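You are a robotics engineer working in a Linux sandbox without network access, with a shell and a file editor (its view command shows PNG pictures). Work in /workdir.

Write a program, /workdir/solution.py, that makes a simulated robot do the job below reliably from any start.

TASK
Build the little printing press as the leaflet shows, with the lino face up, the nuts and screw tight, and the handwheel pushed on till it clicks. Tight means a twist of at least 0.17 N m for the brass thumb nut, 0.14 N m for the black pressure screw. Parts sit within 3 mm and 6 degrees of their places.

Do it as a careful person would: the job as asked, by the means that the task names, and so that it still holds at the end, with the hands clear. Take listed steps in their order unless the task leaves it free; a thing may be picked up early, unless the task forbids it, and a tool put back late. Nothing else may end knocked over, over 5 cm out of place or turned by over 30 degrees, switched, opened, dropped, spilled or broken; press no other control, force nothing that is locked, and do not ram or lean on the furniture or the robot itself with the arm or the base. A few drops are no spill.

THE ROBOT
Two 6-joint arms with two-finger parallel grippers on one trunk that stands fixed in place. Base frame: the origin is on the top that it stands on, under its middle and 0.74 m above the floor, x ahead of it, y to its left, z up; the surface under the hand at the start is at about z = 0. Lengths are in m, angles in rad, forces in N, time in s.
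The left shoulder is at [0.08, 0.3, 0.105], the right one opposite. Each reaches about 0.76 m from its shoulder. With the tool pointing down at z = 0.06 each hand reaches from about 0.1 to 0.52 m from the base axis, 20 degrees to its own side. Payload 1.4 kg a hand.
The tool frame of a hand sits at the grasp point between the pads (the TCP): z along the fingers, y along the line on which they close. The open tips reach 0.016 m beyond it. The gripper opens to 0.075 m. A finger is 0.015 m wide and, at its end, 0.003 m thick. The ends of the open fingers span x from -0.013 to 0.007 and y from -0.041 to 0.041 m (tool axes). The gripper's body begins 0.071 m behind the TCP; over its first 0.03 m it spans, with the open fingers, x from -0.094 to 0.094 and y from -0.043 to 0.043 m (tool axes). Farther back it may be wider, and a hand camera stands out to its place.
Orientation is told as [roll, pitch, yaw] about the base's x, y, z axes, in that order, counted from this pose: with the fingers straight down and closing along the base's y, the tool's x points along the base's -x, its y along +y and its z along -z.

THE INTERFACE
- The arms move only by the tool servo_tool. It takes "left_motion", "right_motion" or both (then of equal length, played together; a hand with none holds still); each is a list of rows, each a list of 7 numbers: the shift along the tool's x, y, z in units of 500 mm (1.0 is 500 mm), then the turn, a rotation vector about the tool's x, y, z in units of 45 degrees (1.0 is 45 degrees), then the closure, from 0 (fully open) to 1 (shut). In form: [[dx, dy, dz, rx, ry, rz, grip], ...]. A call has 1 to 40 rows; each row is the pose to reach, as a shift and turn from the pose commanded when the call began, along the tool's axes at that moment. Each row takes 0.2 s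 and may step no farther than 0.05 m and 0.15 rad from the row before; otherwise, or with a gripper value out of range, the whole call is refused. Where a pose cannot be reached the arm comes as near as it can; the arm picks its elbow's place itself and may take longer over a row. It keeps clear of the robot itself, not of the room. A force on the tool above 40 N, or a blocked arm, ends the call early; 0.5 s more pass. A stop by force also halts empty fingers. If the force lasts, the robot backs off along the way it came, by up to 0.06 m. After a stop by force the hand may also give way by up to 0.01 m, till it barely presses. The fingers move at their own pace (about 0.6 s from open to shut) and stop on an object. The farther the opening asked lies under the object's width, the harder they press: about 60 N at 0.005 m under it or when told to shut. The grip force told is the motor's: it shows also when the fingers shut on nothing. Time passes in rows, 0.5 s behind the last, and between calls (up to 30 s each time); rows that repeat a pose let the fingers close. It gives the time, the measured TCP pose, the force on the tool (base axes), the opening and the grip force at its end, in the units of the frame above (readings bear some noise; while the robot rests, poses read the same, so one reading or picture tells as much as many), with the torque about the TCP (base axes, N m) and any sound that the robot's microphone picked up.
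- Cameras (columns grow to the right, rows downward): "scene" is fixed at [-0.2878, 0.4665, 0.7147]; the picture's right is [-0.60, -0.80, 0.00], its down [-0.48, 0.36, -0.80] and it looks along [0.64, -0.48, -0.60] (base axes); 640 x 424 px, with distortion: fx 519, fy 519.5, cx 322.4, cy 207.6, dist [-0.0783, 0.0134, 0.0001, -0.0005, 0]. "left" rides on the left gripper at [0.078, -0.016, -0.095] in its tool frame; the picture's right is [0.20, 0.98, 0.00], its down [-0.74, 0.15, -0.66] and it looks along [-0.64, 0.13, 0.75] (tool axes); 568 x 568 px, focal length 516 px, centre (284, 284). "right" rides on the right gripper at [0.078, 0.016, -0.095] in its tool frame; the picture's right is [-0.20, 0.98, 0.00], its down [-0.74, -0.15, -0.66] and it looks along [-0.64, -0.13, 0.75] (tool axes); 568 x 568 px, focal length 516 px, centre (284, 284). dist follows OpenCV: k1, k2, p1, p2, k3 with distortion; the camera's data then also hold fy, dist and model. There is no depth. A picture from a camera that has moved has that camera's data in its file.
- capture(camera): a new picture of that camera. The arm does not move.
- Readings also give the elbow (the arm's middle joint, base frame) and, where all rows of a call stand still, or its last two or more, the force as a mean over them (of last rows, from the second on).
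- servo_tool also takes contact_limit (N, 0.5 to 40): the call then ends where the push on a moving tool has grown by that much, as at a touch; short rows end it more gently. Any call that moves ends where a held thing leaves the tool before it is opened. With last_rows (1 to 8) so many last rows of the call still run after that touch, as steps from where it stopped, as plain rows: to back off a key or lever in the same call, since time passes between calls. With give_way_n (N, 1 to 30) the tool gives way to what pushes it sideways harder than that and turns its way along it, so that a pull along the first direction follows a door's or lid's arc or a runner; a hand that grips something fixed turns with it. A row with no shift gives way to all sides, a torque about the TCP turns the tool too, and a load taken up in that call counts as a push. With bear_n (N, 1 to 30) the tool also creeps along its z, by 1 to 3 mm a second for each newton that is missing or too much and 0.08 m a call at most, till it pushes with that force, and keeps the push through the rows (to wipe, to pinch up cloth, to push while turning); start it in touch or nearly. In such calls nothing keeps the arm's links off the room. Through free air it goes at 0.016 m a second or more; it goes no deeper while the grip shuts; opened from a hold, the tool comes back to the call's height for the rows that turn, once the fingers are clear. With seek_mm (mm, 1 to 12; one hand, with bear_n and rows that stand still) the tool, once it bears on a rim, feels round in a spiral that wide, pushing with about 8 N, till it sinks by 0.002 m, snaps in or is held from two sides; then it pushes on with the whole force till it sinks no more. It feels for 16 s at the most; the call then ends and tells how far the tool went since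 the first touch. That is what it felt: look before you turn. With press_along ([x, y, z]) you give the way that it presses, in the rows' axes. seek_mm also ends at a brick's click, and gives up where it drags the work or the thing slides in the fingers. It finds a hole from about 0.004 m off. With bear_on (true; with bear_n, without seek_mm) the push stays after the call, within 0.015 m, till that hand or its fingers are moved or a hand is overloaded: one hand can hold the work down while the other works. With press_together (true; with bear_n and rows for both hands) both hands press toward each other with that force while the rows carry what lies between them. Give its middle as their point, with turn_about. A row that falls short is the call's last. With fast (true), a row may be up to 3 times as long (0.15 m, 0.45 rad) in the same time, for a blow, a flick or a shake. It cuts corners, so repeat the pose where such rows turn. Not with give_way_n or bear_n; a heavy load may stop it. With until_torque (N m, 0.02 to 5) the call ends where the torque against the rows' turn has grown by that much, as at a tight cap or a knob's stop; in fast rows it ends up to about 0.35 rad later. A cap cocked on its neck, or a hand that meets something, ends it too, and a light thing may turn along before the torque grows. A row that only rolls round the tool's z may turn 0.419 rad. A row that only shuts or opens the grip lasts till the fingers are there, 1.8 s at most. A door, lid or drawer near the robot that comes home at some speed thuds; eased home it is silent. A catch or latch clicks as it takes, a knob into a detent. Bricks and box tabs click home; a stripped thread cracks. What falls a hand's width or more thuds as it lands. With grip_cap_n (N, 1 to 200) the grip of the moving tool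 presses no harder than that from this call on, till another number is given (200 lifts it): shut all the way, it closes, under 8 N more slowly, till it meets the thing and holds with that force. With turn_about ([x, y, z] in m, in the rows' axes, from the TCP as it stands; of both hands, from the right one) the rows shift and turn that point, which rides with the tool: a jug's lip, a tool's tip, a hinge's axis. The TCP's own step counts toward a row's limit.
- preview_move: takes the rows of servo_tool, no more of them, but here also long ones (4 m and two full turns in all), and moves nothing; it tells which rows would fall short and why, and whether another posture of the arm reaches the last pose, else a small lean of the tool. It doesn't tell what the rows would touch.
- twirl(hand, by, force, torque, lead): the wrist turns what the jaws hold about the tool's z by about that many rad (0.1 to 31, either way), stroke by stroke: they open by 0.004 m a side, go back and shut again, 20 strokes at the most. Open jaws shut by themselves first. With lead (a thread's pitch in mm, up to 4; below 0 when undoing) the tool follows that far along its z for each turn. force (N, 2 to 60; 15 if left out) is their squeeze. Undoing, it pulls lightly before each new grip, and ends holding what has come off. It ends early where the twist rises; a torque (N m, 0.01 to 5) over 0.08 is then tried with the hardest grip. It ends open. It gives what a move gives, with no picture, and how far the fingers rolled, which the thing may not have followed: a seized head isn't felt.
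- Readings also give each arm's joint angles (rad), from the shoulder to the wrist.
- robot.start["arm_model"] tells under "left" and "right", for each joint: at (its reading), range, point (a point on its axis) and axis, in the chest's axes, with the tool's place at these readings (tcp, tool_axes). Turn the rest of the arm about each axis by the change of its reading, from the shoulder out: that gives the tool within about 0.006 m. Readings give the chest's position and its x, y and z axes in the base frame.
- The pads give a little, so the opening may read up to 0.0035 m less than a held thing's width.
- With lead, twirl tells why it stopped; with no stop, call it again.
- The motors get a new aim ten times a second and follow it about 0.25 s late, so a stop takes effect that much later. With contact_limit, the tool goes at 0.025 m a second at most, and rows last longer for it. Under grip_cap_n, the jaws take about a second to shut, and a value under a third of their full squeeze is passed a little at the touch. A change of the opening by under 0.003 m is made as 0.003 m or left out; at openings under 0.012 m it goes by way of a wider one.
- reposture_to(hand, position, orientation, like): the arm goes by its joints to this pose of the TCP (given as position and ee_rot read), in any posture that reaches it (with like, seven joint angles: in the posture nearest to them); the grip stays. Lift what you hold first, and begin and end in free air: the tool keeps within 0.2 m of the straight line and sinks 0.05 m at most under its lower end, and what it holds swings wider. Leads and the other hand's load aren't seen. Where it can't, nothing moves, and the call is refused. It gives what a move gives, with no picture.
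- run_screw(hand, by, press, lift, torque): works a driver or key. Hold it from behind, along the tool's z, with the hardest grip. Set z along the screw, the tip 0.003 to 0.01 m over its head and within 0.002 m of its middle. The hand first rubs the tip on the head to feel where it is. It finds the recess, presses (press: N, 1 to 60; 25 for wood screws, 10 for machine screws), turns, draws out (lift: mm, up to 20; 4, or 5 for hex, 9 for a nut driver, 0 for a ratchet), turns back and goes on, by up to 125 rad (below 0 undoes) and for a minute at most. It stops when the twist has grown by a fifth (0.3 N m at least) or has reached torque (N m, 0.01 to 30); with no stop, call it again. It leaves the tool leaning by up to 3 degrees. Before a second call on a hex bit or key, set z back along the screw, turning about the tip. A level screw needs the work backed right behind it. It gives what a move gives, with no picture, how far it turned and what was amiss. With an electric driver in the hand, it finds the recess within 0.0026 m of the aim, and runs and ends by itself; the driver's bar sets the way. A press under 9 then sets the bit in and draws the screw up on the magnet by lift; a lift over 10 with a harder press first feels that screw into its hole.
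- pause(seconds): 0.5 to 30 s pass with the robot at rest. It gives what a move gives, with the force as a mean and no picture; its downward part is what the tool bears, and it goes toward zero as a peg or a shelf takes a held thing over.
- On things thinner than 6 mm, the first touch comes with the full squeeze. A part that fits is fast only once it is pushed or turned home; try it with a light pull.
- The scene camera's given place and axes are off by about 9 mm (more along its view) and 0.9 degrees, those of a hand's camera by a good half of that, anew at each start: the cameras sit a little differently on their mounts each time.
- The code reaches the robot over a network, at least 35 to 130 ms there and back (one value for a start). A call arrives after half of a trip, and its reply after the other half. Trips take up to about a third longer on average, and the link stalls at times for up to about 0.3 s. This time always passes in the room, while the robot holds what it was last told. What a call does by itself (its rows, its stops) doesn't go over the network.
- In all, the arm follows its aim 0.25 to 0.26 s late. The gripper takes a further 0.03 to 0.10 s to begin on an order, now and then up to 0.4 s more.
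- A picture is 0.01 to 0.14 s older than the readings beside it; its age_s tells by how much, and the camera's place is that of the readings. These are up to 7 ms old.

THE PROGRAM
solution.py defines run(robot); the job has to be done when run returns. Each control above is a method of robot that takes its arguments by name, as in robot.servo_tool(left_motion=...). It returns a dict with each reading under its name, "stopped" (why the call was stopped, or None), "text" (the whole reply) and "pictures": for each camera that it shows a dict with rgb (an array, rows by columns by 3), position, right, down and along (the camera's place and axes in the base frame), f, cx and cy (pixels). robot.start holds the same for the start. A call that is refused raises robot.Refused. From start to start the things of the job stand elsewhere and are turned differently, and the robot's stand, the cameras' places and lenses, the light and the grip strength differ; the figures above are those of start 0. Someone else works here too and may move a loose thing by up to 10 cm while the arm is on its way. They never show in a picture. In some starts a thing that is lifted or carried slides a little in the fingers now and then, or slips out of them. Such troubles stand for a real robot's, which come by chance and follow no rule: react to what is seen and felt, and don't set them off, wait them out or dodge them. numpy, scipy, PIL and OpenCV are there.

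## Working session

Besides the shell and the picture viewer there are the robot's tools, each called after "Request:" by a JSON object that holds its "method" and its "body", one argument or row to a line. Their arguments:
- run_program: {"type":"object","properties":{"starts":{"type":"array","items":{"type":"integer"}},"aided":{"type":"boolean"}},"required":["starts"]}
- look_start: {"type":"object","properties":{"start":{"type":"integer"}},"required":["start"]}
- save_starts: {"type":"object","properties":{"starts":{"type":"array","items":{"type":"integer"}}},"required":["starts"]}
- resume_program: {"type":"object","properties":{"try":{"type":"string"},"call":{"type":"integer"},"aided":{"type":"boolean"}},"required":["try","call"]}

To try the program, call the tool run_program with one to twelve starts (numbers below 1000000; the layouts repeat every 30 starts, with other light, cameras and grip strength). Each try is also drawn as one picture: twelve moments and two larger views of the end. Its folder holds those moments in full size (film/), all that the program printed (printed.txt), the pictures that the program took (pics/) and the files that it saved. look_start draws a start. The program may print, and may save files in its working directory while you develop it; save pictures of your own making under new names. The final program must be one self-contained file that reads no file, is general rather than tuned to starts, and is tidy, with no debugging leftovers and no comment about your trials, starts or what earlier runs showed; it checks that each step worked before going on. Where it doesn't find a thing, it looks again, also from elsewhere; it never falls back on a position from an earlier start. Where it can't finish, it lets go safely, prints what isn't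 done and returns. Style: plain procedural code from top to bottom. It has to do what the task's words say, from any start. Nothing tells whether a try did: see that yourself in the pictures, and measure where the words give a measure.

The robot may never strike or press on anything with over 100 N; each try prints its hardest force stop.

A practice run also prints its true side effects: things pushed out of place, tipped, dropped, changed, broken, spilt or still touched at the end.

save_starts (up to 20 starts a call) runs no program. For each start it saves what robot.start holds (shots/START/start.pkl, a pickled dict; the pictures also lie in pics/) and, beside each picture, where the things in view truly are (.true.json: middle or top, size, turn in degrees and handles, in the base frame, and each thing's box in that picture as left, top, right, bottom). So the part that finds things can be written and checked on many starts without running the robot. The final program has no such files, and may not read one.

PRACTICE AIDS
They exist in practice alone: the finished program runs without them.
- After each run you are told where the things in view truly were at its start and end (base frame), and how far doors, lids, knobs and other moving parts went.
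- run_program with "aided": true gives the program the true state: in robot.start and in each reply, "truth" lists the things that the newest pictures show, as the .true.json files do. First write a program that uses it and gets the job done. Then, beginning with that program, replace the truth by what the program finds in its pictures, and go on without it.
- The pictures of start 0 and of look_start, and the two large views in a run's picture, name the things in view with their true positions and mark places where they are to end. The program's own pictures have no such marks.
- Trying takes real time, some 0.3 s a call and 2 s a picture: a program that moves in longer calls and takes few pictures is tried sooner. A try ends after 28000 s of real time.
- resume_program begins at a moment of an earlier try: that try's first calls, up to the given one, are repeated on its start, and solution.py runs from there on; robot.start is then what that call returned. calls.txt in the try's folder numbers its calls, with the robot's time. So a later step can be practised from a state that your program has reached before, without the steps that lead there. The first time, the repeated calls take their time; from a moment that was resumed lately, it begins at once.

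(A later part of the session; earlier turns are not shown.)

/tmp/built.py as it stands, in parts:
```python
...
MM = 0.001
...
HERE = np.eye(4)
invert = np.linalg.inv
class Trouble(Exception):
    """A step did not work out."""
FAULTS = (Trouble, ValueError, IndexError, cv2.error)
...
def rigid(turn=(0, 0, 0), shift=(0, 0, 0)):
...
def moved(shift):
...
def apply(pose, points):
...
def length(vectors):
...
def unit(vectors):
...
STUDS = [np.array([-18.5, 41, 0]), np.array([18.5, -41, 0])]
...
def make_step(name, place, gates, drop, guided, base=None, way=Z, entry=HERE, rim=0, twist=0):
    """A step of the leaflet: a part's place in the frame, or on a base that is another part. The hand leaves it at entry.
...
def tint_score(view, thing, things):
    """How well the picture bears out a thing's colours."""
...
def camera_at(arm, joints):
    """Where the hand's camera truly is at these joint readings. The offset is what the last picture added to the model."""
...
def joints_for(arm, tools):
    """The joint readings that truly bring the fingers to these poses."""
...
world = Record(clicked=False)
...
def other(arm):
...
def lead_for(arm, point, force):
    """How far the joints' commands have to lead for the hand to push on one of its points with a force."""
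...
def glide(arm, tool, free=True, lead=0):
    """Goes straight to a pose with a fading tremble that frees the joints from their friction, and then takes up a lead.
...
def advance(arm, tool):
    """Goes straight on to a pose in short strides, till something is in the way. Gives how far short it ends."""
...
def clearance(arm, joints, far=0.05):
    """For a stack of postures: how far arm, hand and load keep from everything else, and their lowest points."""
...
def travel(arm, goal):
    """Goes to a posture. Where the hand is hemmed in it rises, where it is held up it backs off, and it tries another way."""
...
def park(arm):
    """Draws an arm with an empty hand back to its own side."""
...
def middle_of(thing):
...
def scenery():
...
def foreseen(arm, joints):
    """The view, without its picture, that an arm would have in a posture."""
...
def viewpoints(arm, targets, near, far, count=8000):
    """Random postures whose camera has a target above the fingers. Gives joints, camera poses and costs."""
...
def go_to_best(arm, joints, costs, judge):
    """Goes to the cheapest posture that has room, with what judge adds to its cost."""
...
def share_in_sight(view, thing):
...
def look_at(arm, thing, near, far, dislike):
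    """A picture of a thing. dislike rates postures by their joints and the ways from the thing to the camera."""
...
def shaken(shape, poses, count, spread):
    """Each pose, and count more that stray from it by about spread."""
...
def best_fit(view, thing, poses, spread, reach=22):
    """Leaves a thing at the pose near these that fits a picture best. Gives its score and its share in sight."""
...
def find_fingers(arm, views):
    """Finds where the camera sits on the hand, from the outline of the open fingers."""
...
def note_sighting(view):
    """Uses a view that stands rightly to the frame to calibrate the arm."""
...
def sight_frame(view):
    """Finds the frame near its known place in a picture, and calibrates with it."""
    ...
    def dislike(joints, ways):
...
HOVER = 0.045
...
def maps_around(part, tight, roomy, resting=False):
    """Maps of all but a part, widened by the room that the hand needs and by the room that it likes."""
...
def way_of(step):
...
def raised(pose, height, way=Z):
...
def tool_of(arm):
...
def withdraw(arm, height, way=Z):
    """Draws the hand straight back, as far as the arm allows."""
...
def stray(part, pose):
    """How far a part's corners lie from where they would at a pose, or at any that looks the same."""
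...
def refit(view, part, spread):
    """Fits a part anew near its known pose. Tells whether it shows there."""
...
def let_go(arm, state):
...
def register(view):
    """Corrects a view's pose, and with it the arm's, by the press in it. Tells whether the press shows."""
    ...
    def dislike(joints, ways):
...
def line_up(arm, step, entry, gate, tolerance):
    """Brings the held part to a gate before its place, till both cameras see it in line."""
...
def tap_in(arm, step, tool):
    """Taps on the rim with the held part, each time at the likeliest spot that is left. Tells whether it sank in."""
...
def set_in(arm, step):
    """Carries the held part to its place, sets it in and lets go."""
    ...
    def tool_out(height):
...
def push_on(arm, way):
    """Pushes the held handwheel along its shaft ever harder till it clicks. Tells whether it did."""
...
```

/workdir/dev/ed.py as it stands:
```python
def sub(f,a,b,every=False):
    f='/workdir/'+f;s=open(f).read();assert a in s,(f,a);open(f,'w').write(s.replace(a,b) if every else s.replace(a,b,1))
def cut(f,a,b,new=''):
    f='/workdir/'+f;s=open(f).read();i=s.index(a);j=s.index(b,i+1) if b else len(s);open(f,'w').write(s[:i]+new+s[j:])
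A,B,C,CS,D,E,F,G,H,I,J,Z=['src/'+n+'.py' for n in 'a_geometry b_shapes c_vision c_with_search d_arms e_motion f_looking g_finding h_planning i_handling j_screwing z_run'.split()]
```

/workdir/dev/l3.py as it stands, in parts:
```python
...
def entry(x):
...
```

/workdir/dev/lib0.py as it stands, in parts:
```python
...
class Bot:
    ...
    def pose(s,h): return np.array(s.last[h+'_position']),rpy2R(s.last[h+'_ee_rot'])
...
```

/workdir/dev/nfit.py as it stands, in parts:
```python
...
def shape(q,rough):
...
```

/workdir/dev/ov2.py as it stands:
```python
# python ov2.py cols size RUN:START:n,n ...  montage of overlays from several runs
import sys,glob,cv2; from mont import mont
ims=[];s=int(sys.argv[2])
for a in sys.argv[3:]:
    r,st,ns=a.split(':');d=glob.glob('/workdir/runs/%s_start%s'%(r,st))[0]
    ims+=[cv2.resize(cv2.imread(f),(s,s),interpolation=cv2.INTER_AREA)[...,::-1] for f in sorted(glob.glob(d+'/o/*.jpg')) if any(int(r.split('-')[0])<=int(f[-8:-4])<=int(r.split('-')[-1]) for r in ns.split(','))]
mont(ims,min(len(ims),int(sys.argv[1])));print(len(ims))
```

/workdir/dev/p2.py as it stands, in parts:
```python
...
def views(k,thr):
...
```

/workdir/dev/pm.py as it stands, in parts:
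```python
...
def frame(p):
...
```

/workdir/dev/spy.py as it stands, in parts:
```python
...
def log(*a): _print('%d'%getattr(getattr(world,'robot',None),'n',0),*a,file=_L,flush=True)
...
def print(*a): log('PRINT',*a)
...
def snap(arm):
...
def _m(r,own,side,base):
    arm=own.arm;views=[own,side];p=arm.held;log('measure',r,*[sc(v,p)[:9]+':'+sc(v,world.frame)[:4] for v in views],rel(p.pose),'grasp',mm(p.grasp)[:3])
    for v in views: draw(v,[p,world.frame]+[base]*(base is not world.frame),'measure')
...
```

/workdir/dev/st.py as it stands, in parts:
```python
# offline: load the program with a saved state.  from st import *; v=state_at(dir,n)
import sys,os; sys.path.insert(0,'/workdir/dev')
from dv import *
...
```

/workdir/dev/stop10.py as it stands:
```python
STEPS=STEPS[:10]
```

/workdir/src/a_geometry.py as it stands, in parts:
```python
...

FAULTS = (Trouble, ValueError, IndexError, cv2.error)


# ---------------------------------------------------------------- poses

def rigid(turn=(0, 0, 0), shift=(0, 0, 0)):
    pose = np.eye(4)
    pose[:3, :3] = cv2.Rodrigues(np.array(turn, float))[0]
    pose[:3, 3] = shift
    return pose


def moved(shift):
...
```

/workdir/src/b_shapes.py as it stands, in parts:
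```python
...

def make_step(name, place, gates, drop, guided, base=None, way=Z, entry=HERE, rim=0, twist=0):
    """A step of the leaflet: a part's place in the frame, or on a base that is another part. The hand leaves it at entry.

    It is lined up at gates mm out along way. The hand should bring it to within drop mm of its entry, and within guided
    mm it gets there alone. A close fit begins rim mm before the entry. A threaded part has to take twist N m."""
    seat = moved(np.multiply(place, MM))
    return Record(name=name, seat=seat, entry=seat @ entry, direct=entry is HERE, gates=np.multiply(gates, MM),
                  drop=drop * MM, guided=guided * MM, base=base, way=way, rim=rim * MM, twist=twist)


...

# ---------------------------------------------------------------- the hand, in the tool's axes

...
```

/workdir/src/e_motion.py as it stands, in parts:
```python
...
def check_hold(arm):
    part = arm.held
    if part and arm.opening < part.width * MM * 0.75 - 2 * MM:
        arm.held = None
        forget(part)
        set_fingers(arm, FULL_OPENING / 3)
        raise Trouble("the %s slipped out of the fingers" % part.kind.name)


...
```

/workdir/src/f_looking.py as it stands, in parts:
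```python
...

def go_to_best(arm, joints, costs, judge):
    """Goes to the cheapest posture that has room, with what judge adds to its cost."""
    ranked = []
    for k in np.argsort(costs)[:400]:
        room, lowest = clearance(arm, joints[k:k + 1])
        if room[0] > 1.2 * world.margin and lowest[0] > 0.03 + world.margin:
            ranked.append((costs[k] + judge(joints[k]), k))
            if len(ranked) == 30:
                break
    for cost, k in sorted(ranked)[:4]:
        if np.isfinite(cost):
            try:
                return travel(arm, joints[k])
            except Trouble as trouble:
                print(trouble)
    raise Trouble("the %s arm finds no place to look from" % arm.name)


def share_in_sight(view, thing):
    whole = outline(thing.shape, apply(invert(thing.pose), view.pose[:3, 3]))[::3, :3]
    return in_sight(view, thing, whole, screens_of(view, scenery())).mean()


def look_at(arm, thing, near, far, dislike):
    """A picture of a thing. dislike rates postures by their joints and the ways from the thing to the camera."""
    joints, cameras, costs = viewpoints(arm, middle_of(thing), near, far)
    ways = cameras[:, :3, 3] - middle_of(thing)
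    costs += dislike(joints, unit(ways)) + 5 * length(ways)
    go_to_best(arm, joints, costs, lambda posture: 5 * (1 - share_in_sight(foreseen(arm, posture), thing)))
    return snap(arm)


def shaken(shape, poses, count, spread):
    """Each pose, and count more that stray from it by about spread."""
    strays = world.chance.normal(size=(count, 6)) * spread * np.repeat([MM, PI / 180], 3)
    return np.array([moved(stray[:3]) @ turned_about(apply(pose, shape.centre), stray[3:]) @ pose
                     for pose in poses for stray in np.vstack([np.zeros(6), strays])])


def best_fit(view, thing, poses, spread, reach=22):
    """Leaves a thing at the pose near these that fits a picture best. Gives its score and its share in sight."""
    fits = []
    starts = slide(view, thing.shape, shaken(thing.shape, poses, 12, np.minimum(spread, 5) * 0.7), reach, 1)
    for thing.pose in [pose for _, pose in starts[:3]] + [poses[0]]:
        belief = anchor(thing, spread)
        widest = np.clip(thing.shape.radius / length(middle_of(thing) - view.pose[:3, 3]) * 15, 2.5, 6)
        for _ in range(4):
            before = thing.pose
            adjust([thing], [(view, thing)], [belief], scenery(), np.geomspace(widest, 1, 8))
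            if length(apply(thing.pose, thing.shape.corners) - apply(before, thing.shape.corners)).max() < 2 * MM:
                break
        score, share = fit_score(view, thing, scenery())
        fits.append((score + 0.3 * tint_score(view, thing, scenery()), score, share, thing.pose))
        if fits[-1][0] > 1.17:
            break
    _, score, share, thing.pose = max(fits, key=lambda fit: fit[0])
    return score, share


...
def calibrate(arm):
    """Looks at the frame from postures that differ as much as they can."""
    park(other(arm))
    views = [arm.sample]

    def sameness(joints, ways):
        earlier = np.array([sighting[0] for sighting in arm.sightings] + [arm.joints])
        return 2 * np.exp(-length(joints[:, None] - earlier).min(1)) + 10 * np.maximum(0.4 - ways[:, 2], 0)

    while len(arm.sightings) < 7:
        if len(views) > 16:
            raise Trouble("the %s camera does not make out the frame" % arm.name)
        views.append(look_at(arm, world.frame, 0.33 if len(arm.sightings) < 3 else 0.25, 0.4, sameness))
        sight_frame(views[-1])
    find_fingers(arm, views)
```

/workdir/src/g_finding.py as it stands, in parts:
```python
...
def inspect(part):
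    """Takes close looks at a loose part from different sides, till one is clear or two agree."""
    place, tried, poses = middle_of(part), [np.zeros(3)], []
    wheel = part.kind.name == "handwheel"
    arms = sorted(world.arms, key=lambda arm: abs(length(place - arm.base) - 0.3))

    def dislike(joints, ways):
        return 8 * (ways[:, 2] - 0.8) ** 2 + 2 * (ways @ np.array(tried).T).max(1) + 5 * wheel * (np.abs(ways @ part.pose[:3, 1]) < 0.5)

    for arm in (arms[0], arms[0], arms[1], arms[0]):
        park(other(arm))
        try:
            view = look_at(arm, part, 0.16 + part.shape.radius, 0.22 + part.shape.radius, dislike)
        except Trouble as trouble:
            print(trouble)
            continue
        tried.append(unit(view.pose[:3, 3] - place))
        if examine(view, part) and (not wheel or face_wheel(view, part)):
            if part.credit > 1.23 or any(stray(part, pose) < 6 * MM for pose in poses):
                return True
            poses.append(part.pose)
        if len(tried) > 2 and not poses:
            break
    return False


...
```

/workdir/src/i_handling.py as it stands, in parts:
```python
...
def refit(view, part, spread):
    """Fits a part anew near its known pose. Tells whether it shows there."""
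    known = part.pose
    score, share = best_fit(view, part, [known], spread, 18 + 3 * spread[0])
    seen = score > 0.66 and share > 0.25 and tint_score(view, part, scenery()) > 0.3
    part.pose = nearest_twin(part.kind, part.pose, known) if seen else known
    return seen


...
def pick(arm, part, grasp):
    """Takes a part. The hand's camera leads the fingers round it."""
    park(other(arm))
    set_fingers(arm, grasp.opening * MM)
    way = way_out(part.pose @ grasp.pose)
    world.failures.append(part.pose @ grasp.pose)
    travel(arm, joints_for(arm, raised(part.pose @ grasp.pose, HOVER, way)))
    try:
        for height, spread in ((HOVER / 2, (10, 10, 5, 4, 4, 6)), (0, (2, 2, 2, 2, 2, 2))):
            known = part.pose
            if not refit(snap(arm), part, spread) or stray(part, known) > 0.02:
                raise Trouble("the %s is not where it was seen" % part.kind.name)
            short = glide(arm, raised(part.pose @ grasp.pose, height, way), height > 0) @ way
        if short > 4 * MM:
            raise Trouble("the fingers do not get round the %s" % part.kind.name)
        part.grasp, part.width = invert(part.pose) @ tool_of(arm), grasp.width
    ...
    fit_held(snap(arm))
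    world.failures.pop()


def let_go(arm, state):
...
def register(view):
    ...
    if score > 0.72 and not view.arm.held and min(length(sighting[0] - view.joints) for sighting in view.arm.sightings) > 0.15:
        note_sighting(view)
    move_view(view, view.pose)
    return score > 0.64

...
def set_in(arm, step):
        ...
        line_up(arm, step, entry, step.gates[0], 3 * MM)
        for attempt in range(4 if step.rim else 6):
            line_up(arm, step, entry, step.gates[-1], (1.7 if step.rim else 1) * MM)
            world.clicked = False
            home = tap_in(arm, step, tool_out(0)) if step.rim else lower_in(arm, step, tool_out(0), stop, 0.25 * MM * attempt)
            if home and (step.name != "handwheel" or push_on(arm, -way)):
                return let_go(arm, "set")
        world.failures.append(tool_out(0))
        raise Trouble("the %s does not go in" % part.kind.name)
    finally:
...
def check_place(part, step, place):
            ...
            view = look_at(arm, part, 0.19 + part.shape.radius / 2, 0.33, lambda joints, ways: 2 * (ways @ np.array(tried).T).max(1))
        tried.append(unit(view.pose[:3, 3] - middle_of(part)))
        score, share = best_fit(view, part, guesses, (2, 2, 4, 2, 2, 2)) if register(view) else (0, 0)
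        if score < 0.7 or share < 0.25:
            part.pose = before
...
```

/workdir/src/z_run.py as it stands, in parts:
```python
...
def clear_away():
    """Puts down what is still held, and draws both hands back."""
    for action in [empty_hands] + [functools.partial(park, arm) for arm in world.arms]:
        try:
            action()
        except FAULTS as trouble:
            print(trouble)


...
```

```bash
cd /workdir; grep -n "def \|side" src/i_handling.py | sed -n 1,70p; sed -n '/^def travel/,$p' src/e_motion.py
```

```text
9:def raised(pose, height, way=Z):
13:def tool_of(arm):
17:def withdraw(arm, height, way=Z):
25:def stray(part, pose):
31:def nearest_twin(kind, pose, like):
41:def refit(view, part, spread):
50:def hand_tie(view, part, spread):
54:def fit_held(view, slack=1):
71:def pick(arm, part, grasp):
99:def let_go(arm, state):
106:def held_grasp(part):
110:def put_down(arm, poses):
128:def landmarks(view):
133:def register(view):
153:def move_view(view, pose):
160:def watch(arm, path):
161:    """Brings the other hand's camera to where it sees the held part from the side, clear of the arm's path."""
166:    def dislike(joints, ways):
174:def measure(own, side, base):
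177:    The part hides much of the press from its own hand, so the side view also gets to say where that hand is."""
179:    views = [own, side] if side and register(side) else [own]
190:        starts += [(own.pose, pose, 1) for _, pose in slide(side, part.shape, depths, 6, 1)[:2]]
192:        shifts = [0 * Z] + likely_shifts(side, [part], scenery(), 0.012)[:2]
213:def line_up(arm, step, entry, gate, tolerance):
219:            side = snap(watcher)
221:            side = watch(arm, line_to(arm, base_pose(step) @ entry @ part.grasp, 0.03))
222:        seen = measure(snap(arm), side, base_of(step)) or attempt > 2
229:def lower_in(arm, step, tool, stop, scatter):
232:    aside = moved(np.cross(world.chance.normal(size=3), way) * scatter)
233:    if glide(arm, aside @ raised(tool, max(step.gates[-1] - 0.012, stop), way), False) @ way < 2.5 * MM:
239:def tap_in(arm, step, tool):
262:def set_in(arm, step):
270:    def tool_out(height):
273:    def still_out():
292:def shows(arm, thing):
297:def offset_from(part, place):
304:def is_at(part, place):
309:def check_place(part, step, place):
340:def poking_pose(part, point, way, distance):
351:        points = apply(tools[k], hand_points(arms[a].side, 0, 0))
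357:def bring_tips(arm, tool, way):
368:def push_home(part, step):
369:    """Pushes a part that stands off its place along one axis. A flat one is slid toward its lower side."""
def travel(arm, goal):
    """Goes to a posture. Where the hand is hemmed in it rises, where it is held up it backs off, and it tries another way."""
    for _ in range(3):
        postures, arm.offset = [arm.joints], np.eye(4)
        for posture in route(arm, goal):
            postures += spaced(arm, postures[-1], posture, 0.035, 0.11)
        if len(postures) > 1 and follow(arm, np.array(postures[1:])):
            return learn_droop(arm, goal, 0.5)
        back = postures[:length(postures - arm.joints).argmin()][:-4:-1]
        if back:
            follow(arm, np.array(spaced(arm, arm.joints, back[0], 0.035, 0.11) + back[1:]))
        else:
            withdraw(arm, 0.05)
    raise Trouble("the %s arm finds no free way" % arm.name)


def park(arm):
    """Draws an arm with an empty hand back to its own side."""
    if np.abs(arm.joints - arm.rest).max() > 0.1 and not arm.held:
        travel(arm, arm.rest)
```

View /workdir/pics/a.png

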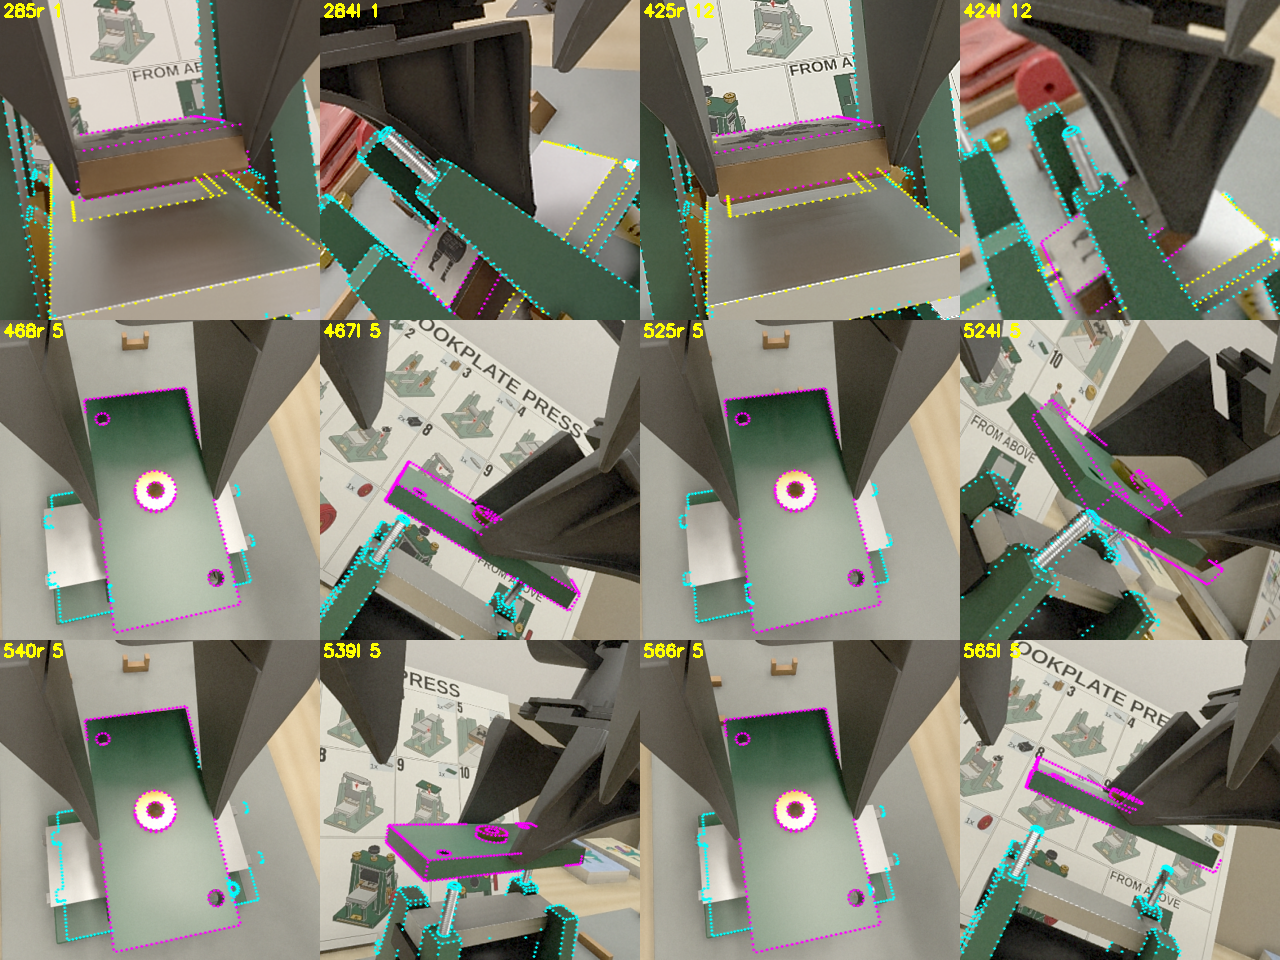

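```bash
cd /workdir/dev; cat > /tmp/e4.py <<'E'
import sys;sys.path.insert(0,'/workdir/dev')
from ed import *
sub(I,'''    seen = score > 0.66 and share > 0.25 and tint_score(view, part, scenery()) > 0.3
''','''    seen = score > 0.66 and share > 0.25 and (tint_score(view, part, scenery()) > 0.3 or score > 0.8)
''')
sub(I,'''            known = part.pose
            if not refit(snap(arm), part, spread) or stray(part, known) > 0.02:
''','''            known, view = part.pose, snap(arm)
            if share_in_sight(view, part) > 0.3 and not refit(view, part, spread) or stray(part, known) > 0.02:
''')
sub(I,'''            park(other(arm))
            travel(arm, joints_for(arm, raised(tool, HOVER)))
            advance(arm, raised(tool, -6 * MM))
            let_go(arm, "loose")
            return withdraw(arm, HOVER)
''','''            if manages(travel, arm, joints_for(arm, raised(tool, HOVER))):
                advance(arm, raised(tool, -6 * MM))
                let_go(arm, "loose")
                return withdraw(arm, HOVER)
            if not arm.held:
                return
''')
sub(I,'''    part = arm.held
    maps = maps_around(part, 2, 8)
''','''    part = arm.held
    maps = maps_around(part, 2, 8)
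    park(other(arm))
''')
sub(A,'''FAULTS = (Trouble, ValueError, IndexError, cv2.error)
''','''FAULTS = (Trouble, ValueError, IndexError, cv2.error)


def manages(action, *arguments):
    """Tells whether an action works out, and prints why if not."""
    try:
        action(*arguments)
    except FAULTS as trouble:
        print(trouble)
        return False
    return True
''')
sub(F,'''        if np.isfinite(cost):
            try:
                return travel(arm, joints[k])
            except Trouble as trouble:
                print(trouble)
''','''        if np.isfinite(cost) and manages(travel, arm, joints[k]):
            return
''')
sub(Z,'''    for action in [empty_hands] + [functools.partial(park, arm) for arm in world.arms]:
        try:
            action()
        except FAULTS as trouble:
            print(trouble)
''','''    manages(empty_hands)
    for arm in world.arms:
        manages(park, arm)
''')
# looking: None where there is no place to look from
cut(F,'def go_to_best(','def share_in_sight(','''def go_to_best(arm, joints, costs, judge):
    """Goes to the cheapest posture that has room, with what judge adds to its cost. Tells whether there is one."""
    ranked = []
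    for k in np.argsort(costs)[:min(400, np.isfinite(costs).sum())]:
        room, lowest = clearance(arm, joints[k:k + 1])
        if room[0] > 1.2 * world.margin and lowest[0] > 0.03 + world.margin:
            ranked.append((costs[k] + judge(joints[k]), k))
            if len(ranked) == 30:
                break
    return any(manages(travel, arm, joints[k]) for _, k in sorted(ranked)[:4])


''')
cut(F,'def look_at(','def shaken(','''def look_at(arm, thing, near, far, dislike):
    """A picture of a thing, if there is a place to take it from. dislike rates postures by their joints and the ways to the camera."""
    for count, beyond in ((8000, 0), (40000, 0.08)):
        joints, cameras, costs = viewpoints(arm, middle_of(thing), near, far + beyond, count)
        ways = cameras[:, :3, 3] - middle_of(thing)
        costs += dislike(joints, unit(ways)) + 5 * length(ways)
        if go_to_best(arm, joints, costs, lambda posture: 5 * (1 - share_in_sight(foreseen(arm, posture), thing))):
            return snap(arm)
    return None


''')
sub(F,'''    while len(arm.sightings) < 7:
        if len(views) > 16:
            raise Trouble("the %s camera does not make out the frame" % arm.name)
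        views.append(look_at(arm, world.frame, 0.33 if len(arm.sightings) < 3 else 0.25, 0.4, sameness))
        sight_frame(views[-1])
    find_fingers(arm, views)
''','''    for _ in range(20):
        view = look_at(arm, world.frame, 0.33 if len(arm.sightings) < 3 else 0.25, 0.4, sameness)
        if view:
            views.append(view)
            sight_frame(view)
        if len(arm.sightings) >= 7:
            return find_fingers(arm, views)
    raise Trouble("the %s camera does not make out the frame" % arm.name)
''')
sub(F,'''        note_sighting(view)
    return score, share
''','''        note_sighting(view)
''')
sub(G,'''        try:
            view = look_at(arm, part, 0.16 + part.shape.radius, 0.22 + part.shape.radius, dislike)
        except Trouble as trouble:
            print(trouble)
            continue
''','''        view = look_at(arm, part, 0.16 + part.shape.radius, 0.22 + part.shape.radius, dislike)
        if not view:
            continue
''')
sub(I,'''        tried.append(unit(view.pose[:3, 3] - middle_of(part)))
        score, share = best_fit(view, part, guesses, (2, 2, 4, 2, 2, 2)) if register(view) else (0, 0)
''','''        tried.append(unit(camera_at(arm, arm.joints)[:3, 3] - middle_of(part)))
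        score, share = best_fit(view, part, guesses, (2, 2, 4, 2, 2, 2)) if view and register(view) else (0, 0)
''')
sub(I,'''    park(other(arm))
    travel(arm, joints_for(arm, tool_out(step.gates[0] + 0.005)))
    try:
''','''    park(other(arm))
    world.failures.append(tool_out(0))
    travel(arm, joints_for(arm, tool_out(step.gates[0] + 0.005)))
    try:
''')
sub(I,'''                return let_go(arm, "set")
        world.failures.append(tool_out(0))
''','''                world.failures.pop()
                return let_go(arm, "set")
''')
E
python /tmp/e4.py; sed -i 's/views=\[own,side\];p=arm.held/views=[v for v in (own,side) if v];p=arm.held/' spy.py; W=170 ./lg 029:12 72 126 "plan|PRINT|measure|press|advance|held"; W=170 ./lg 029:14 113 163 "plan|PRINT|measure|press|advance|held"
```

```text
74 plan bearing right cost 3.3 w 18 [-7.1 -0 34.7 -0 135 -0] 0
82 press [0.4 -0.6 -5.9] F [1.2 4.3 0.8]
85 held 0.96 [-6.3 0.2 28.5 -0.7 134.9 -2.4]
92 measure True 0.93/0.70:0.87 0.77/0.36:0.82 [-1.4 41.1 146.2 -0.6 0.7 0.3] grasp [-6.4 0.2 28.6]
95 measure True 0.92/0.68:0.82 0.64/0.51:0.73 [-0.7 39.9 122 -0.3 0.3 0.2] grasp [-6.8 0.3 28.6]
98 measure True 0.95/0.68:0.81 0.66/0.52:0.74 [0.4 40.5 125.3 -0.1 -0 -0] grasp [-6.8 0.3 28.6]
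99 press [2.3 1 6.9] F [-0.7 -3 -1.1]
102 measure True 0.95/0.68:0.80 0.77/0.50:0.70 [-0.3 41.4 124.4 -0.1 0.1 0.1] grasp [-6.8 0.3 28.6]
103 press [1.9 1.4 6.8] F [0.5 0.2 0.2]
106 measure True 0.94/0.68:0.84 0.67/0.51:0.73 [-0.2 40.8 123.3 -0.3 0 0.1] grasp [-6.9 0.3 28.6]
107 press [0.9 1.2 5.7] F [-0.9 -2.1 -0.9]
110 measure True 0.95/0.68:0.83 0.69/0.52:0.70 [0.6 41.8 125.3 0 0.1 0.2] grasp [-6.8 0.2 28.6]
113 measure True 0.96/0.68:0.80 0.79/0.52:0.73 [0.1 40.5 125.8 0 -0.1 -0.2] grasp [-6.8 0.2 28.6]
114 press [1.6 1 6.6] F [1.7 2.6 2.7]
117 measure True 0.94/0.68:0.83 0.76/0.52:0.72 [-0.7 40.3 123.7 -0.3 0.2 0.1] grasp [-6.7 0.2 28.5]
120 measure True 0.94/0.68:0.83 0.69/0.50:0.72 [0.3 41.7 125.4 0.1 -0 -0.1] grasp [-6.7 0.2 28.5]
121 press [0.7 0.9 6.6] F [-1.4 -0.5 -0.9]
124 measure True 0.95/0.68:0.83 0.81/0.52:0.73 [-0 40.5 125.1 -0.2 -0.1 -0] grasp [-6.7 0.2 28.5]
125 press [1.6 1.7 6.8] F [0.2 -0.1 0.8]
126 PRINT the bearing does not go in
115 plan bearing right cost 2.6 w 18 [-2 0 30 0 142.5 0] 0
121 press [0.1 -0.3 -0.8] F [0 0.4 -0.4]
124 held 0.95 [-2.9 0.3 28.8 -1.5 142.5 1]
131 measure True 0.92/0.74:0.92 0.93/0.43:0.87 [-0.2 -41 150.8 0.1 0 -0.2] grasp [-2.6 0.3 28.7]
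134 measure True 0.95/0.80:0.88 0.93/0.49:0.86 [0.1 -42.4 124.6 0.2 0.1 -0.5] grasp [-2.6 0.3 28.7]
137 measure True 0.95/0.80:0.93 0.92/0.46:0.87 [-0.5 -42.1 123 -0.2 0 -0.2] grasp [-2.5 0.3 28.7]
140 measure True 0.96/0.80:0.90 0.91/0.48:0.87 [-0.2 -40.2 124.4 -0.2 0.1 0.2] grasp [-2.8 0.4 28.7]
141 press [0.4 0.4 6.6] F [-1 0.8 2.2]
144 measure True 0.90/0.74:0.92 0.97/0.48:0.85 [-0.4 -40.3 124.3 0.1 -0.1 0.4] grasp [-2.7 0.3 28.7]
145 press [0.3 1 6.5] F [-1.5 0.1 1.9]
148 measure True 0.94/0.74:0.92 0.95/0.48:0.87 [-0.5 -41.1 123.4 -0 0.2 0.4] grasp [-2.5 0.3 28.6]
149 press [-1.1 -0.3 1.3] F [0 -0.5 -0.6]
150 advance short 70.3 F [-1.1 0 5.9]
153 measure True 0.96/0.86:0.86 0.93/0.48:0.86 [0.4 -41.2 124.6 0.2 0.3 -0.6] grasp [-2.5 0.4 28.6]
154 press [0.5 -0.1 3.4] F [-1 0.9 1.9]
157 measure True 0.96/0.86:0.91 0.93/0.46:0.86 [-0.4 -41.2 124.8 -0 0.4 -0.1] grasp [-2.6 0.4 28.6]
158 press [-0.8 0.6 4] F [1.2 -0.6 1.3]
161 measure True 0.96/0.86:0.90 0.92/0.48:0.84 [0.5 -41.2 124.9 0.2 -0.3 -0] grasp [-2.5 0.3 28.5]
162 press [-0.8 0.4 3.9] F [-0.5 -0.6 0.4]
163 PRINT the bearing does not go in
```

```bash
cd /workdir/dev; W=170 ./lg 029:13 91 158 "plan|PRINT|measure|press|advance|held"| tail -24; W=170 ./lg 029:9 232 285 "plan|PRINT|measure|press|advance|held"; W=170 ./lg 029:7 232 280 "plan|PRINT|measure|press|advance|held"
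```

```text
99 press [-0.3 -0.5 -0.2] F [-0.9 0 -0.7]
102 held 0.96 [7.4 -0.3 34.3 -165.2 -3.2 70.6]
109 measure True 0.88/0.77:0.86 0.87/0.61:0.88 [-2.1 42.2 148.8 -1 -0.3 -178.9] grasp [7.9 -0.3 34.4]
112 measure True 0.92/0.82:0.75 0.91/0.61:0.86 [-0.3 40.1 124 0.2 0.2 178.8] grasp [7.6 -0.4 34.4]
115 measure True 0.90/0.78:0.80 0.81/0.62:0.87 [0.9 40.9 124.6 2.6 -0.1 -179.6] grasp [8.1 -0.4 34.9]
116 press [0.2 -0.5 3.9] F [-0.2 -0.7 0.5]
119 measure True 0.92/0.82:0.83 0.88/0.62:0.85 [-1.3 39.3 122.5 1.6 0.7 179.7] grasp [7.9 -0.4 34.7]
122 measure True 0.94/0.74:0.84 0.79/0.62:0.89 [0.7 42.3 124.9 0.8 0.5 -179.7] grasp [8.1 -0.4 34.8]
125 measure True 0.91/0.83:0.84 0.85/0.62:0.84 [-1.2 39.9 123.5 0.7 0.5 179] grasp [7.8 -0.4 34.7]
128 measure True 0.91/0.78:0.86 0.84/0.62:0.88 [0.4 41.1 125.2 0.9 0 -179.1] grasp [8.3 -0.5 34.8]
129 press [-0.1 -0.2 3.9] F [-1.8 -1.3 0.2]
132 measure True 0.92/0.82:0.81 0.87/0.61:0.88 [0.1 40.9 124.5 0.6 -0.1 179.2] grasp [8 -0.5 34.8]
133 press [-0.4 -0 5.6] F [-1.9 -0.9 1.2]
136 measure True 0.91/0.78:0.79 0.78/0.61:0.87 [0.2 40.1 123.7 0.2 -0.5 -179.6] grasp [8.2 -0.4 34.8]
139 measure True 0.92/0.78:0.82 0.78/0.63:0.88 [0.1 42.2 126.1 0.3 0.3 -179.8] grasp [8.2 -0.4 34.8]
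140 press [0.2 -0.5 3.9] F [-1.8 -1.7 -1.1]
143 measure True 0.92/0.82:0.82 0.86/0.62:0.86 [-0.8 40.3 124.9 0.9 0.2 179.3] grasp [8 -0.4 34.7]
146 measure True 0.91/0.75:0.85 0.83/0.62:0.87 [1 42.2 125.2 0.7 0.1 -178.7] grasp [7.9 -0.4 34.7]
149 measure True 0.91/0.82:0.85 0.83/0.61:0.86 [-1 40 124.4 0.8 0.5 179.5] grasp [8 -0.4 34.7]
152 measure True 0.89/0.82:0.86 0.87/0.62:0.87 [0.7 41 124.4 -0.5 -0.3 179.8] grasp [7.9 -0.4 34.7]
153 press [0.5 -0.3 6.7] F [-0.4 0.5 1.2]
156 measure True 0.94/0.78:0.83 0.87/0.62:0.88 [-0.4 41.2 123.5 -0.6 -0 -179.7] grasp [8.1 -0.4 34.7]
157 press [-0.8 -0.4 4] F [-2.1 -1 -0.2]
158 PRINT the bearing does not go in
235 plan lino left cost 1.5 w 44 [21.7 0 16.7 -0 -142.5 -0] 0
241 press [0.5 -0.4 -0.5] F [-1 -1.3 0]
244 held 0.98 [22.2 -0.1 15.5 1.4 -142.4 -0.8]
252 measure True 0.82/0.77:0.84 0.82/0.79:0.84 [-16.9 -4.4 130.8 -12.8 7.2 -178.4] grasp [22.2 -0.3 15.2]
255 measure True 0.95/0.81:0.85 0.93/0.74:0.87 [-20.6 -1.5 134.6 10.7 -2 179.5] grasp [22.2 -0.6 15.3]
260 measure True 0.90/0.78:0.82 0.69/0.47:0.76 [-19.6 -2.3 69 14.8 -0.6 179.3] grasp [22.4 -0.2 13.9]
263 measure True 0.85/0.77:0.82 0.86/0.55:0.77 [-20.9 0.5 66.6 -11.1 1.5 -179.3] grasp [22.4 0.1 14.1]
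264 press [2.2 -1.5 3.9] F [0 0.6 -0.5]
267 measure True 0.85/0.77:0.84 0.81/0.55:0.80 [-21.3 0.5 67.8 -10.9 1.6 -179.5] grasp [22.4 0 14.2]
268 press [1.6 0.2 3.5] F [-0.3 0.9 -0.7]
271 measure True 0.93/0.85:0.83 0.76/0.55:0.77 [-21.6 -0.6 66.9 11 -1.2 179.2] grasp [22.3 -0.2 14.2]
272 press [1.6 0.1 3.3] F [-0.7 1.2 -1.6]
275 measure True 0.99/0.76:0.82 0.84/0.56:0.77 [-20.3 0.2 67.9 8.2 -4.2 179.6] grasp [22.2 -0.3 15.8]
276 press [1.4 -2 3.7] F [0.7 0.7 -0.3]
279 measure True 0.93/0.76:0.81 0.88/0.55:0.78 [-21.4 0.6 65.8 10.1 -1.8 178.9] grasp [22.2 -0.3 16.3]
280 press [1.7 -1.6 3.6] F [-0.5 -0.7 0.4]
283 measure True 0.95/0.76:0.79 0.77/0.56:0.79 [-21 0.7 67.9 12.2 -1 178.9] grasp [22.2 -0.1 15.8]
284 press [1.6 -0.1 2.9] F [-1.2 3.4 -0.6]
285 PRINT the lino does not go in
235 plan lino right cost 2.4 w 54 [-0 5.6 19.9 -114.9 114.9 22.9] 0
243 press [-0.2 1.2 2.4] F [0 -0.5 -0.2]
246 held 0.79 [-0 7.1 22.5 -114.6 114 23.6]
252 measure True 0.86/0.87:0.76 0.89/0.75:0.78 [-19.8 1.3 134.7 0.7 7 -0.3] grasp [-0.2 6.8 22.7]
255 measure True 0.89/0.58:0.70 0.80/0.72:0.81 [-21.4 0.4 68.6 1.3 7 0.1] grasp [0.1 6.4 22.8]
258 measure True 0.84/0.57:0.72 0.92/0.75:0.79 [-22.9 -0.3 67.4 1 7.2 0.2] grasp [0.1 6.5 22.7]
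259 press [-0.1 -0.5 4.6] F [-1 -1.3 1.4]
262 measure True 0.80/0.58:0.70 0.89/0.73:0.82 [-22.5 -0.5 66 1 7.2 -0.3] grasp [0 6.5 22.8]
263 press [0.2 -0.8 5.9] F [0.9 0.6 2.8]
266 measure True 0.82/0.58:0.70 0.91/0.74:0.81 [-22.2 -0.2 67.2 1.1 7.2 0.2] grasp [0 6.4 22.9]
267 press [0.1 -0.4 5.5] F [-3.7 -3.3 1]
270 measure True 0.81/0.57:0.73 0.91/0.75:0.81 [-22.8 -0.5 66.7 0.9 7.2 -0] grasp [0.1 6.5 22.8]
271 press [-0.7 -0.4 6] F [2.6 -0.3 2.5]
274 measure True 0.83/0.58:0.68 0.92/0.75:0.79 [-22 -0.2 67.6 1 7.2 0.2] grasp [0 6.5 22.8]
275 press [1.2 -0.8 4.7] F [0.2 -1.3 1.1]
278 measure True 0.81/0.57:0.69 0.91/0.74:0.79 [-22.8 -0.6 66.1 1 7.3 -0] grasp [0.1 6.5 22.8]
279 press [-0.9 -0.5 5.8] F [0.1 -0.9 1.6]
280 PRINT the lino does not go in
```

```bash
cd /workdir/dev; export OMP_NUM_THREADS=1 OPENBLAS_NUM_THREADS=1; cat > /tmp/e5.py <<'E'
import sys;sys.path.insert(0,'/workdir/dev')
from ed import *
cut(B,'def make_step(','# ---------------------------------------------------------------- the hand','''def make_step(name, place, gates, rim, guided, drop, base=None, way=Z, narrow=X + Y, entry=HERE, twist=0):
    """A step of the leaflet: a part's place in the frame, or on a base that is another part. The hand leaves it at entry.

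    Heights are in mm out along way from there. The part is lined up at the gates. At the rim it meets a fit that is close
    along the narrow axes. From guided on it gets there alone, and the hand should bring it to within drop.
    A threaded part has to take twist N m."""
    seat = moved(np.multiply(place, MM))
    return Record(name=name, seat=seat, entry=seat @ entry, direct=entry is HERE, gates=np.multiply(gates, MM), rim=rim * MM,
                  guided=guided * MM, drop=drop * MM, base=base, way=way, narrow=narrow, twist=twist)


STEPS = [
    *(make_step("bearing", (0, y, 21.6), (130, 103), 98, 75, 50) for y in (41, -41)),
    make_step("steel roller", (0, 0, 36.2), (130,), 0, 70, 55),
    make_step("bed", (-0.7, 0, 50.3), (102, 16), 12.5, 9, 7, narrow=Y),
    make_step("lino", (-0.7, 0, 55), (76, 9), 5, 3, 0, "bed", narrow=Y, entry=rigid(0.127 * Y, (-0.021, 0, 0.0035))),
    make_step("rubber roller", (0, 0, 82), (83, 56), 49, 35, 25),
    *(make_step("block", (0, y, 92), (60, 33), 26, 21, 18) for y in (41, -41)),
    make_step("yoke", (0, 0, 108), (44, 17), 14, 11, 9),
    make_step("bridge", (0, 0, 122), (36, 27), 24, 12, 5),
    *(make_step("nut", stud + 131.9 * Z, (21, 11), 7.9, 4.4, 2, entry=moved(6.4 * MM * Z), twist=0.17) for stud in STUDS),
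    make_step("screw", (0, 0, 117.9), (28, 13), 10, 5.5, 2, "bridge", entry=moved(8 * MM * Z), twist=0.14),
    make_step("handwheel", (0, -66, 36.2), (28, 15), 11, 6.5, 0, way=-Y, narrow=X + Z)]


''')
cut(I,'def lower_in(','def set_in(','''def tap_in(arm, step, tool):
    """Taps on the rim with the held part, each time at the likeliest spot that is left. Gives the shift at which it sinks in."""
    way, hub = way_of(step), invert(arm.held.grasp)[:3, 3]
    across = world.frame.pose[:3, :3] @ np.diag(step.narrow) @ world.frame.pose[:3, :3].T
    spots = world.chance.normal(0, 1.5 * MM, (400, 3)) @ across
    chances, drift = np.exp(-0.5 * (length(spots) / (1.2 * MM)) ** 2), np.zeros(3)
    for _ in range(5):
        spot = spots[chances.argmax()]
        glide(arm, raised(moved(spot - drift) @ tool, step.gates[-1], way))
        glide(arm, raised(moved(spot - drift) @ tool, step.rim - 1.5 * MM, way), False, lead_for(arm, hub, -3.5 * way))
        miss = apply(tool_of(arm), hub) - apply(tool, hub)
        landed = miss @ across
        log('tap', spot * 1000, miss * 1000)
        if length(landed) > 4.5 * MM:
            break
        if miss @ way < max(step.rim - 4.5 * MM, step.guided):
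            return landed
        drift += 0.4 * (landed - spot)
        chances *= 1 - 0.6 * np.exp(-(length(spots - landed) / MM) ** 2)
    return None


def lower_in(arm, step, tool, stop):
    """Brings the held part from its last gate toward a pose, up to stop before it. Tells whether it got far enough."""
    way, hub = way_of(step), invert(arm.held.grasp)[:3, 3]
    landed = tap_in(arm, step, tool) if step.rim else 0 * way
    if landed is None:
        return False
    goal = raised(moved(landed / 2) @ tool, stop, way)
    if (tool_of(arm) - goal)[:3, 3] @ way < 8 * MM or advance(arm, goal) < 5 * MM:
        glide(arm, goal, False, lead_for(arm, hub, -1.5 * way) * bool(step.twist))
    log('sunk', (apply(tool_of(arm), hub) - apply(tool, hub)) * 1000)
    return (apply(tool_of(arm), hub) - apply(tool, hub)) @ way < step.guided


''')
sub(I,'''        for attempt in range(4 if step.rim else 6):
            line_up(arm, step, entry, step.gates[-1], (1.7 if step.rim else 1) * MM)
            world.clicked = False
            home = tap_in(arm, step, tool_out(0)) if step.rim else lower_in(arm, step, tool_out(0), stop, 0.25 * MM * attempt)
            if home and (step.name != "handwheel" or push_on(arm, -way)):
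''','''        for _ in range(4):
            line_up(arm, step, entry, step.gates[-1], 1.7 * MM)
            world.clicked = False
            if lower_in(arm, step, tool_out(0), stop) and (step.name != "handwheel" or push_on(arm, -way)):
''')
E
python /tmp/e5.py; cd /tmp/w; time timeout 560 python /workdir/dev/fake.py 6 spy.py w.py stop10.py 2>&1 | tail -20; grep -aE "tap|sunk|PRINT" log.txt | head -30
```

```text
== start 6
  !! 94 left bearing hits frame by 2.2
  !! 117 left hand hits frame by 8.9
  !! 117 left bearing hits board by 2.7
  (put bearing down, drop -11)
  (put bearing down, drop -9)
  (put bearing down, drop -8)
  (put bearing down, drop -9)
  (put bearing down, drop -8)
Not done: fit the bearing, fit the steel roller, fit the bed, fit the lino, fit the rubber roller, fit the block, fit the block, fit the yoke, fit the bridge
real 268 s cpu 267 s calls 512
rows 4536 pictures 165
94 tap [ 0.1  0.1 -0. ] [-8.   5.1 82.3]
99 tap [-0.1  0.1 -0. ] [-8.   5.2 82.4]
104 tap [-0.2  0.1 -0. ] [-8.1  5.2 82.3]
109 tap [ 0.1  0.1 -0. ] [-7.8  4.9 82.4]
110 PRINT the bearing does not go in
145 tap [ 0.1  0.  -0. ] [-4.7 -3.4 87.5]
150 tap [ 0. -0.  0.] [-4.9 -3.8 87.3]
155 tap [-0.1  0.  -0. ] [-4.8 -3.1 87.4]
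160 tap [ 0.  0. -0.] [-4.7 -3.5 87.1]
161 PRINT the bearing does not go in
193 tap [ 0.1  0.  -0. ] [-9.1 -6.6 80.6]
198 tap [-0.1 -0.1  0. ] [-9.3 -6.5 80.8]
203 tap [-0.  -0.1  0. ] [-8.9 -6.4 81.4]
208 tap [-0.  -0.1  0. ] [-9.  -6.6 81.3]
209 PRINT the bearing does not go in
241 tap [ 0.  0. -0.] [-5.7 -4.  87. ]
246 tap [-0.1  0.1 -0. ] [-5.9 -4.  86.9]
251 tap [ 0. -0.  0.] [-5.9 -4.1 87. ]
256 tap [ 0.1 -0.1  0. ] [-5.6 -4.  86.6]
257 PRINT the bearing does not go in
289 tap [-0.1 -0.1  0. ] [-9.5 -6.3 81. ]
294 tap [ 0.  0. -0.] [-9.3 -6.2 80.8]
299 tap [-0. -0.  0.] [-9.2 -6.1 81.2]
304 tap [ 0.2  0.  -0. ] [-8.8 -6.5 81.1]
305 PRINT the bearing does not go in
336 tap [-0.   0.2 -0. ] [-2.3 -1.8 87.9]
339 sunk [-0.8 -1.  41.9]
348 PRINT there is no way to take the bearing
356 PRINT there is no way to take the bearing
364 PRINT there is no way to take the bearing
real	4m28.509s
user	4m23.107s
sys	0m5.058s
```

```bash
cd /workdir/dev; W=170 ./lg 029:7 476 598 "plan|PRINT|measure|press|advance|held|examine" | head -50; python ov2.py 6 260 029:7:484-512
```

```text
479 examine yoke 1.36 0.88/0.95/1.00 [22.5 162.7 6.4 -1.3 -7.5 -0.4]
479 plan yoke left cost 1.8 w 28 [0 -14.6 13.3 110.4 110.4 -29.6] 0
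485 press [0.2 -0.2 1.4] F [0.2 -1.2 0.6]
488 held 0.67 [-1.3 -16.5 14.3 111.6 112.1 -28.6]
494 measure False 0.62/0.86:0.76 0.40/0.76:0.78 [1.5 2 148.6 0.8 0.8 -0] grasp [-1.3 -17.1 14.4]
499 measure False 0.61/0.92:0.83 0.45/0.67:0.80 [0.1 -2.6 149.2 1.5 -0.3 0.3] grasp [-1.1 -13.3 14.4]
504 measure True 0.66/0.75:0.90 0.65/0.77:0.79 [-1.4 4.4 152.9 0.8 5.7 -0.5] grasp [-0.1 -19.7 11.6]
507 measure True 0.82/0.75:0.83 0.82/0.69:0.79 [0.6 0.8 151.1 -0.3 4.3 -0.9] grasp [-0.9 -19.4 11.2]
510 measure True 0.79/0.66:0.51 0.62/0.61:0.75 [-1.7 0.9 124.8 -0 0.4 -0.2] grasp [-0.9 -19.3 11.2]
513 measure True 0.41/0.75:0.66 0.81/0.62:0.78 [0.4 2.4 125.5 0.7 -0.9 0.8] grasp [-1.6 -14.2 17.6]
516 measure False 0.67/0.82:0.67 0.53/0.67:0.72 [0.7 2.1 135.2 -0.6 1.2 -2] grasp [-1.1 -16.1 11.6]
521 measure False 0.75/0.76:0.69 0.51/0.69:0.74 [2 1.8 132.5 -1.7 -0.7 0.1] grasp [-0.9 -19.7 11]
524 measure True 0.81/0.75:0.74 0.66/0.75:0.80 [1.4 -3.5 124.4 -1.6 -1.3 -0.5] grasp [-0.8 -21 10.8]
527 measure True 0.81/0.76:0.70 0.65/0.55:0.81 [1.1 -3.3 124.3 0.7 0 -0.7] grasp [-0.9 -19.9 11.1]
530 measure False 0.81/0.76:0.68 0.32/0.57:0.81 [0.7 -3.8 124.1 0.1 -0.2 -1.1] grasp [-0.8 -19.9 11]
533 measure False 0.84/0.72:0.65 0.60/0.58:0.79 [0.9 -3.7 119.7 -0 -0.1 0] grasp [-0.9 -19.7 11.1]
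534 PRINT the yoke cannot be lined up
539 advance short 16.8 F [-3.8 4.3 15.8]
544 examine yoke 1.41 0.92/0.94/0.98 [-112.2 121.2 7.8 -1.4 -3.4 -0.8]
544 plan yoke left cost 0.7 w 28 [-0 5.4 13.3 110.4 110.4 -29.6] 0
550 press [0.9 -0.7 4.1] F [-1.2 0.9 3.5]
551 PRINT the fingers do not get round the yoke
553 examine yoke 1.25 0.75/1.00/0.90 [-109 115.8 4 0.2 -11.5 -0.9]
553 plan yoke right cost 2.7 w 28 [0.3 -4.3 19.9 -119.3 119.3 15.7] 0
561 press [-1.3 1 4.6] F [0.6 1.4 2.4]
562 PRINT the fingers do not get round the yoke
566 examine yoke 1.42 0.89/1.00/0.99 [-113.9 116 7.7 4.7 -2.6 -0.8]
566 plan yoke right cost 2.2 w 28 [0 1.3 15.7 -105.7 105.7 35.9] 0
574 press [-0.7 0.7 1.9] F [-2.7 -4.4 -0.9]
577 held 0.79 [-0.1 1 17.9 -105.6 105.7 35.3]
583 measure False 0.82/0.81:0.71 0.27/0.82:0.42 [-4.5 -2.6 149.9 -1.3 0 -0.6] grasp [-0.1 1.7 17.8]
588 measure True 0.83/0.76:0.75 0.86/0.87:0.78 [-0.7 -0.1 151.7 -0.3 0.4 -0.2] grasp [-0.2 1.2 17.9]
591 measure True 0.87/0.81:0.65 0.81/0.80:0.76 [-0.6 -0.3 123.5 0.3 0.2 -0.1] grasp [-0.1 1.6 17.8]
592 press [0.5 -0.5 0.8] F [2 1.3 -0.9]
593 advance short 2.8 F [0.4 0.1 -0.3]
594 press [0.3 -0.5 1.4] F [-1.5 -1.4 -2]
13
```

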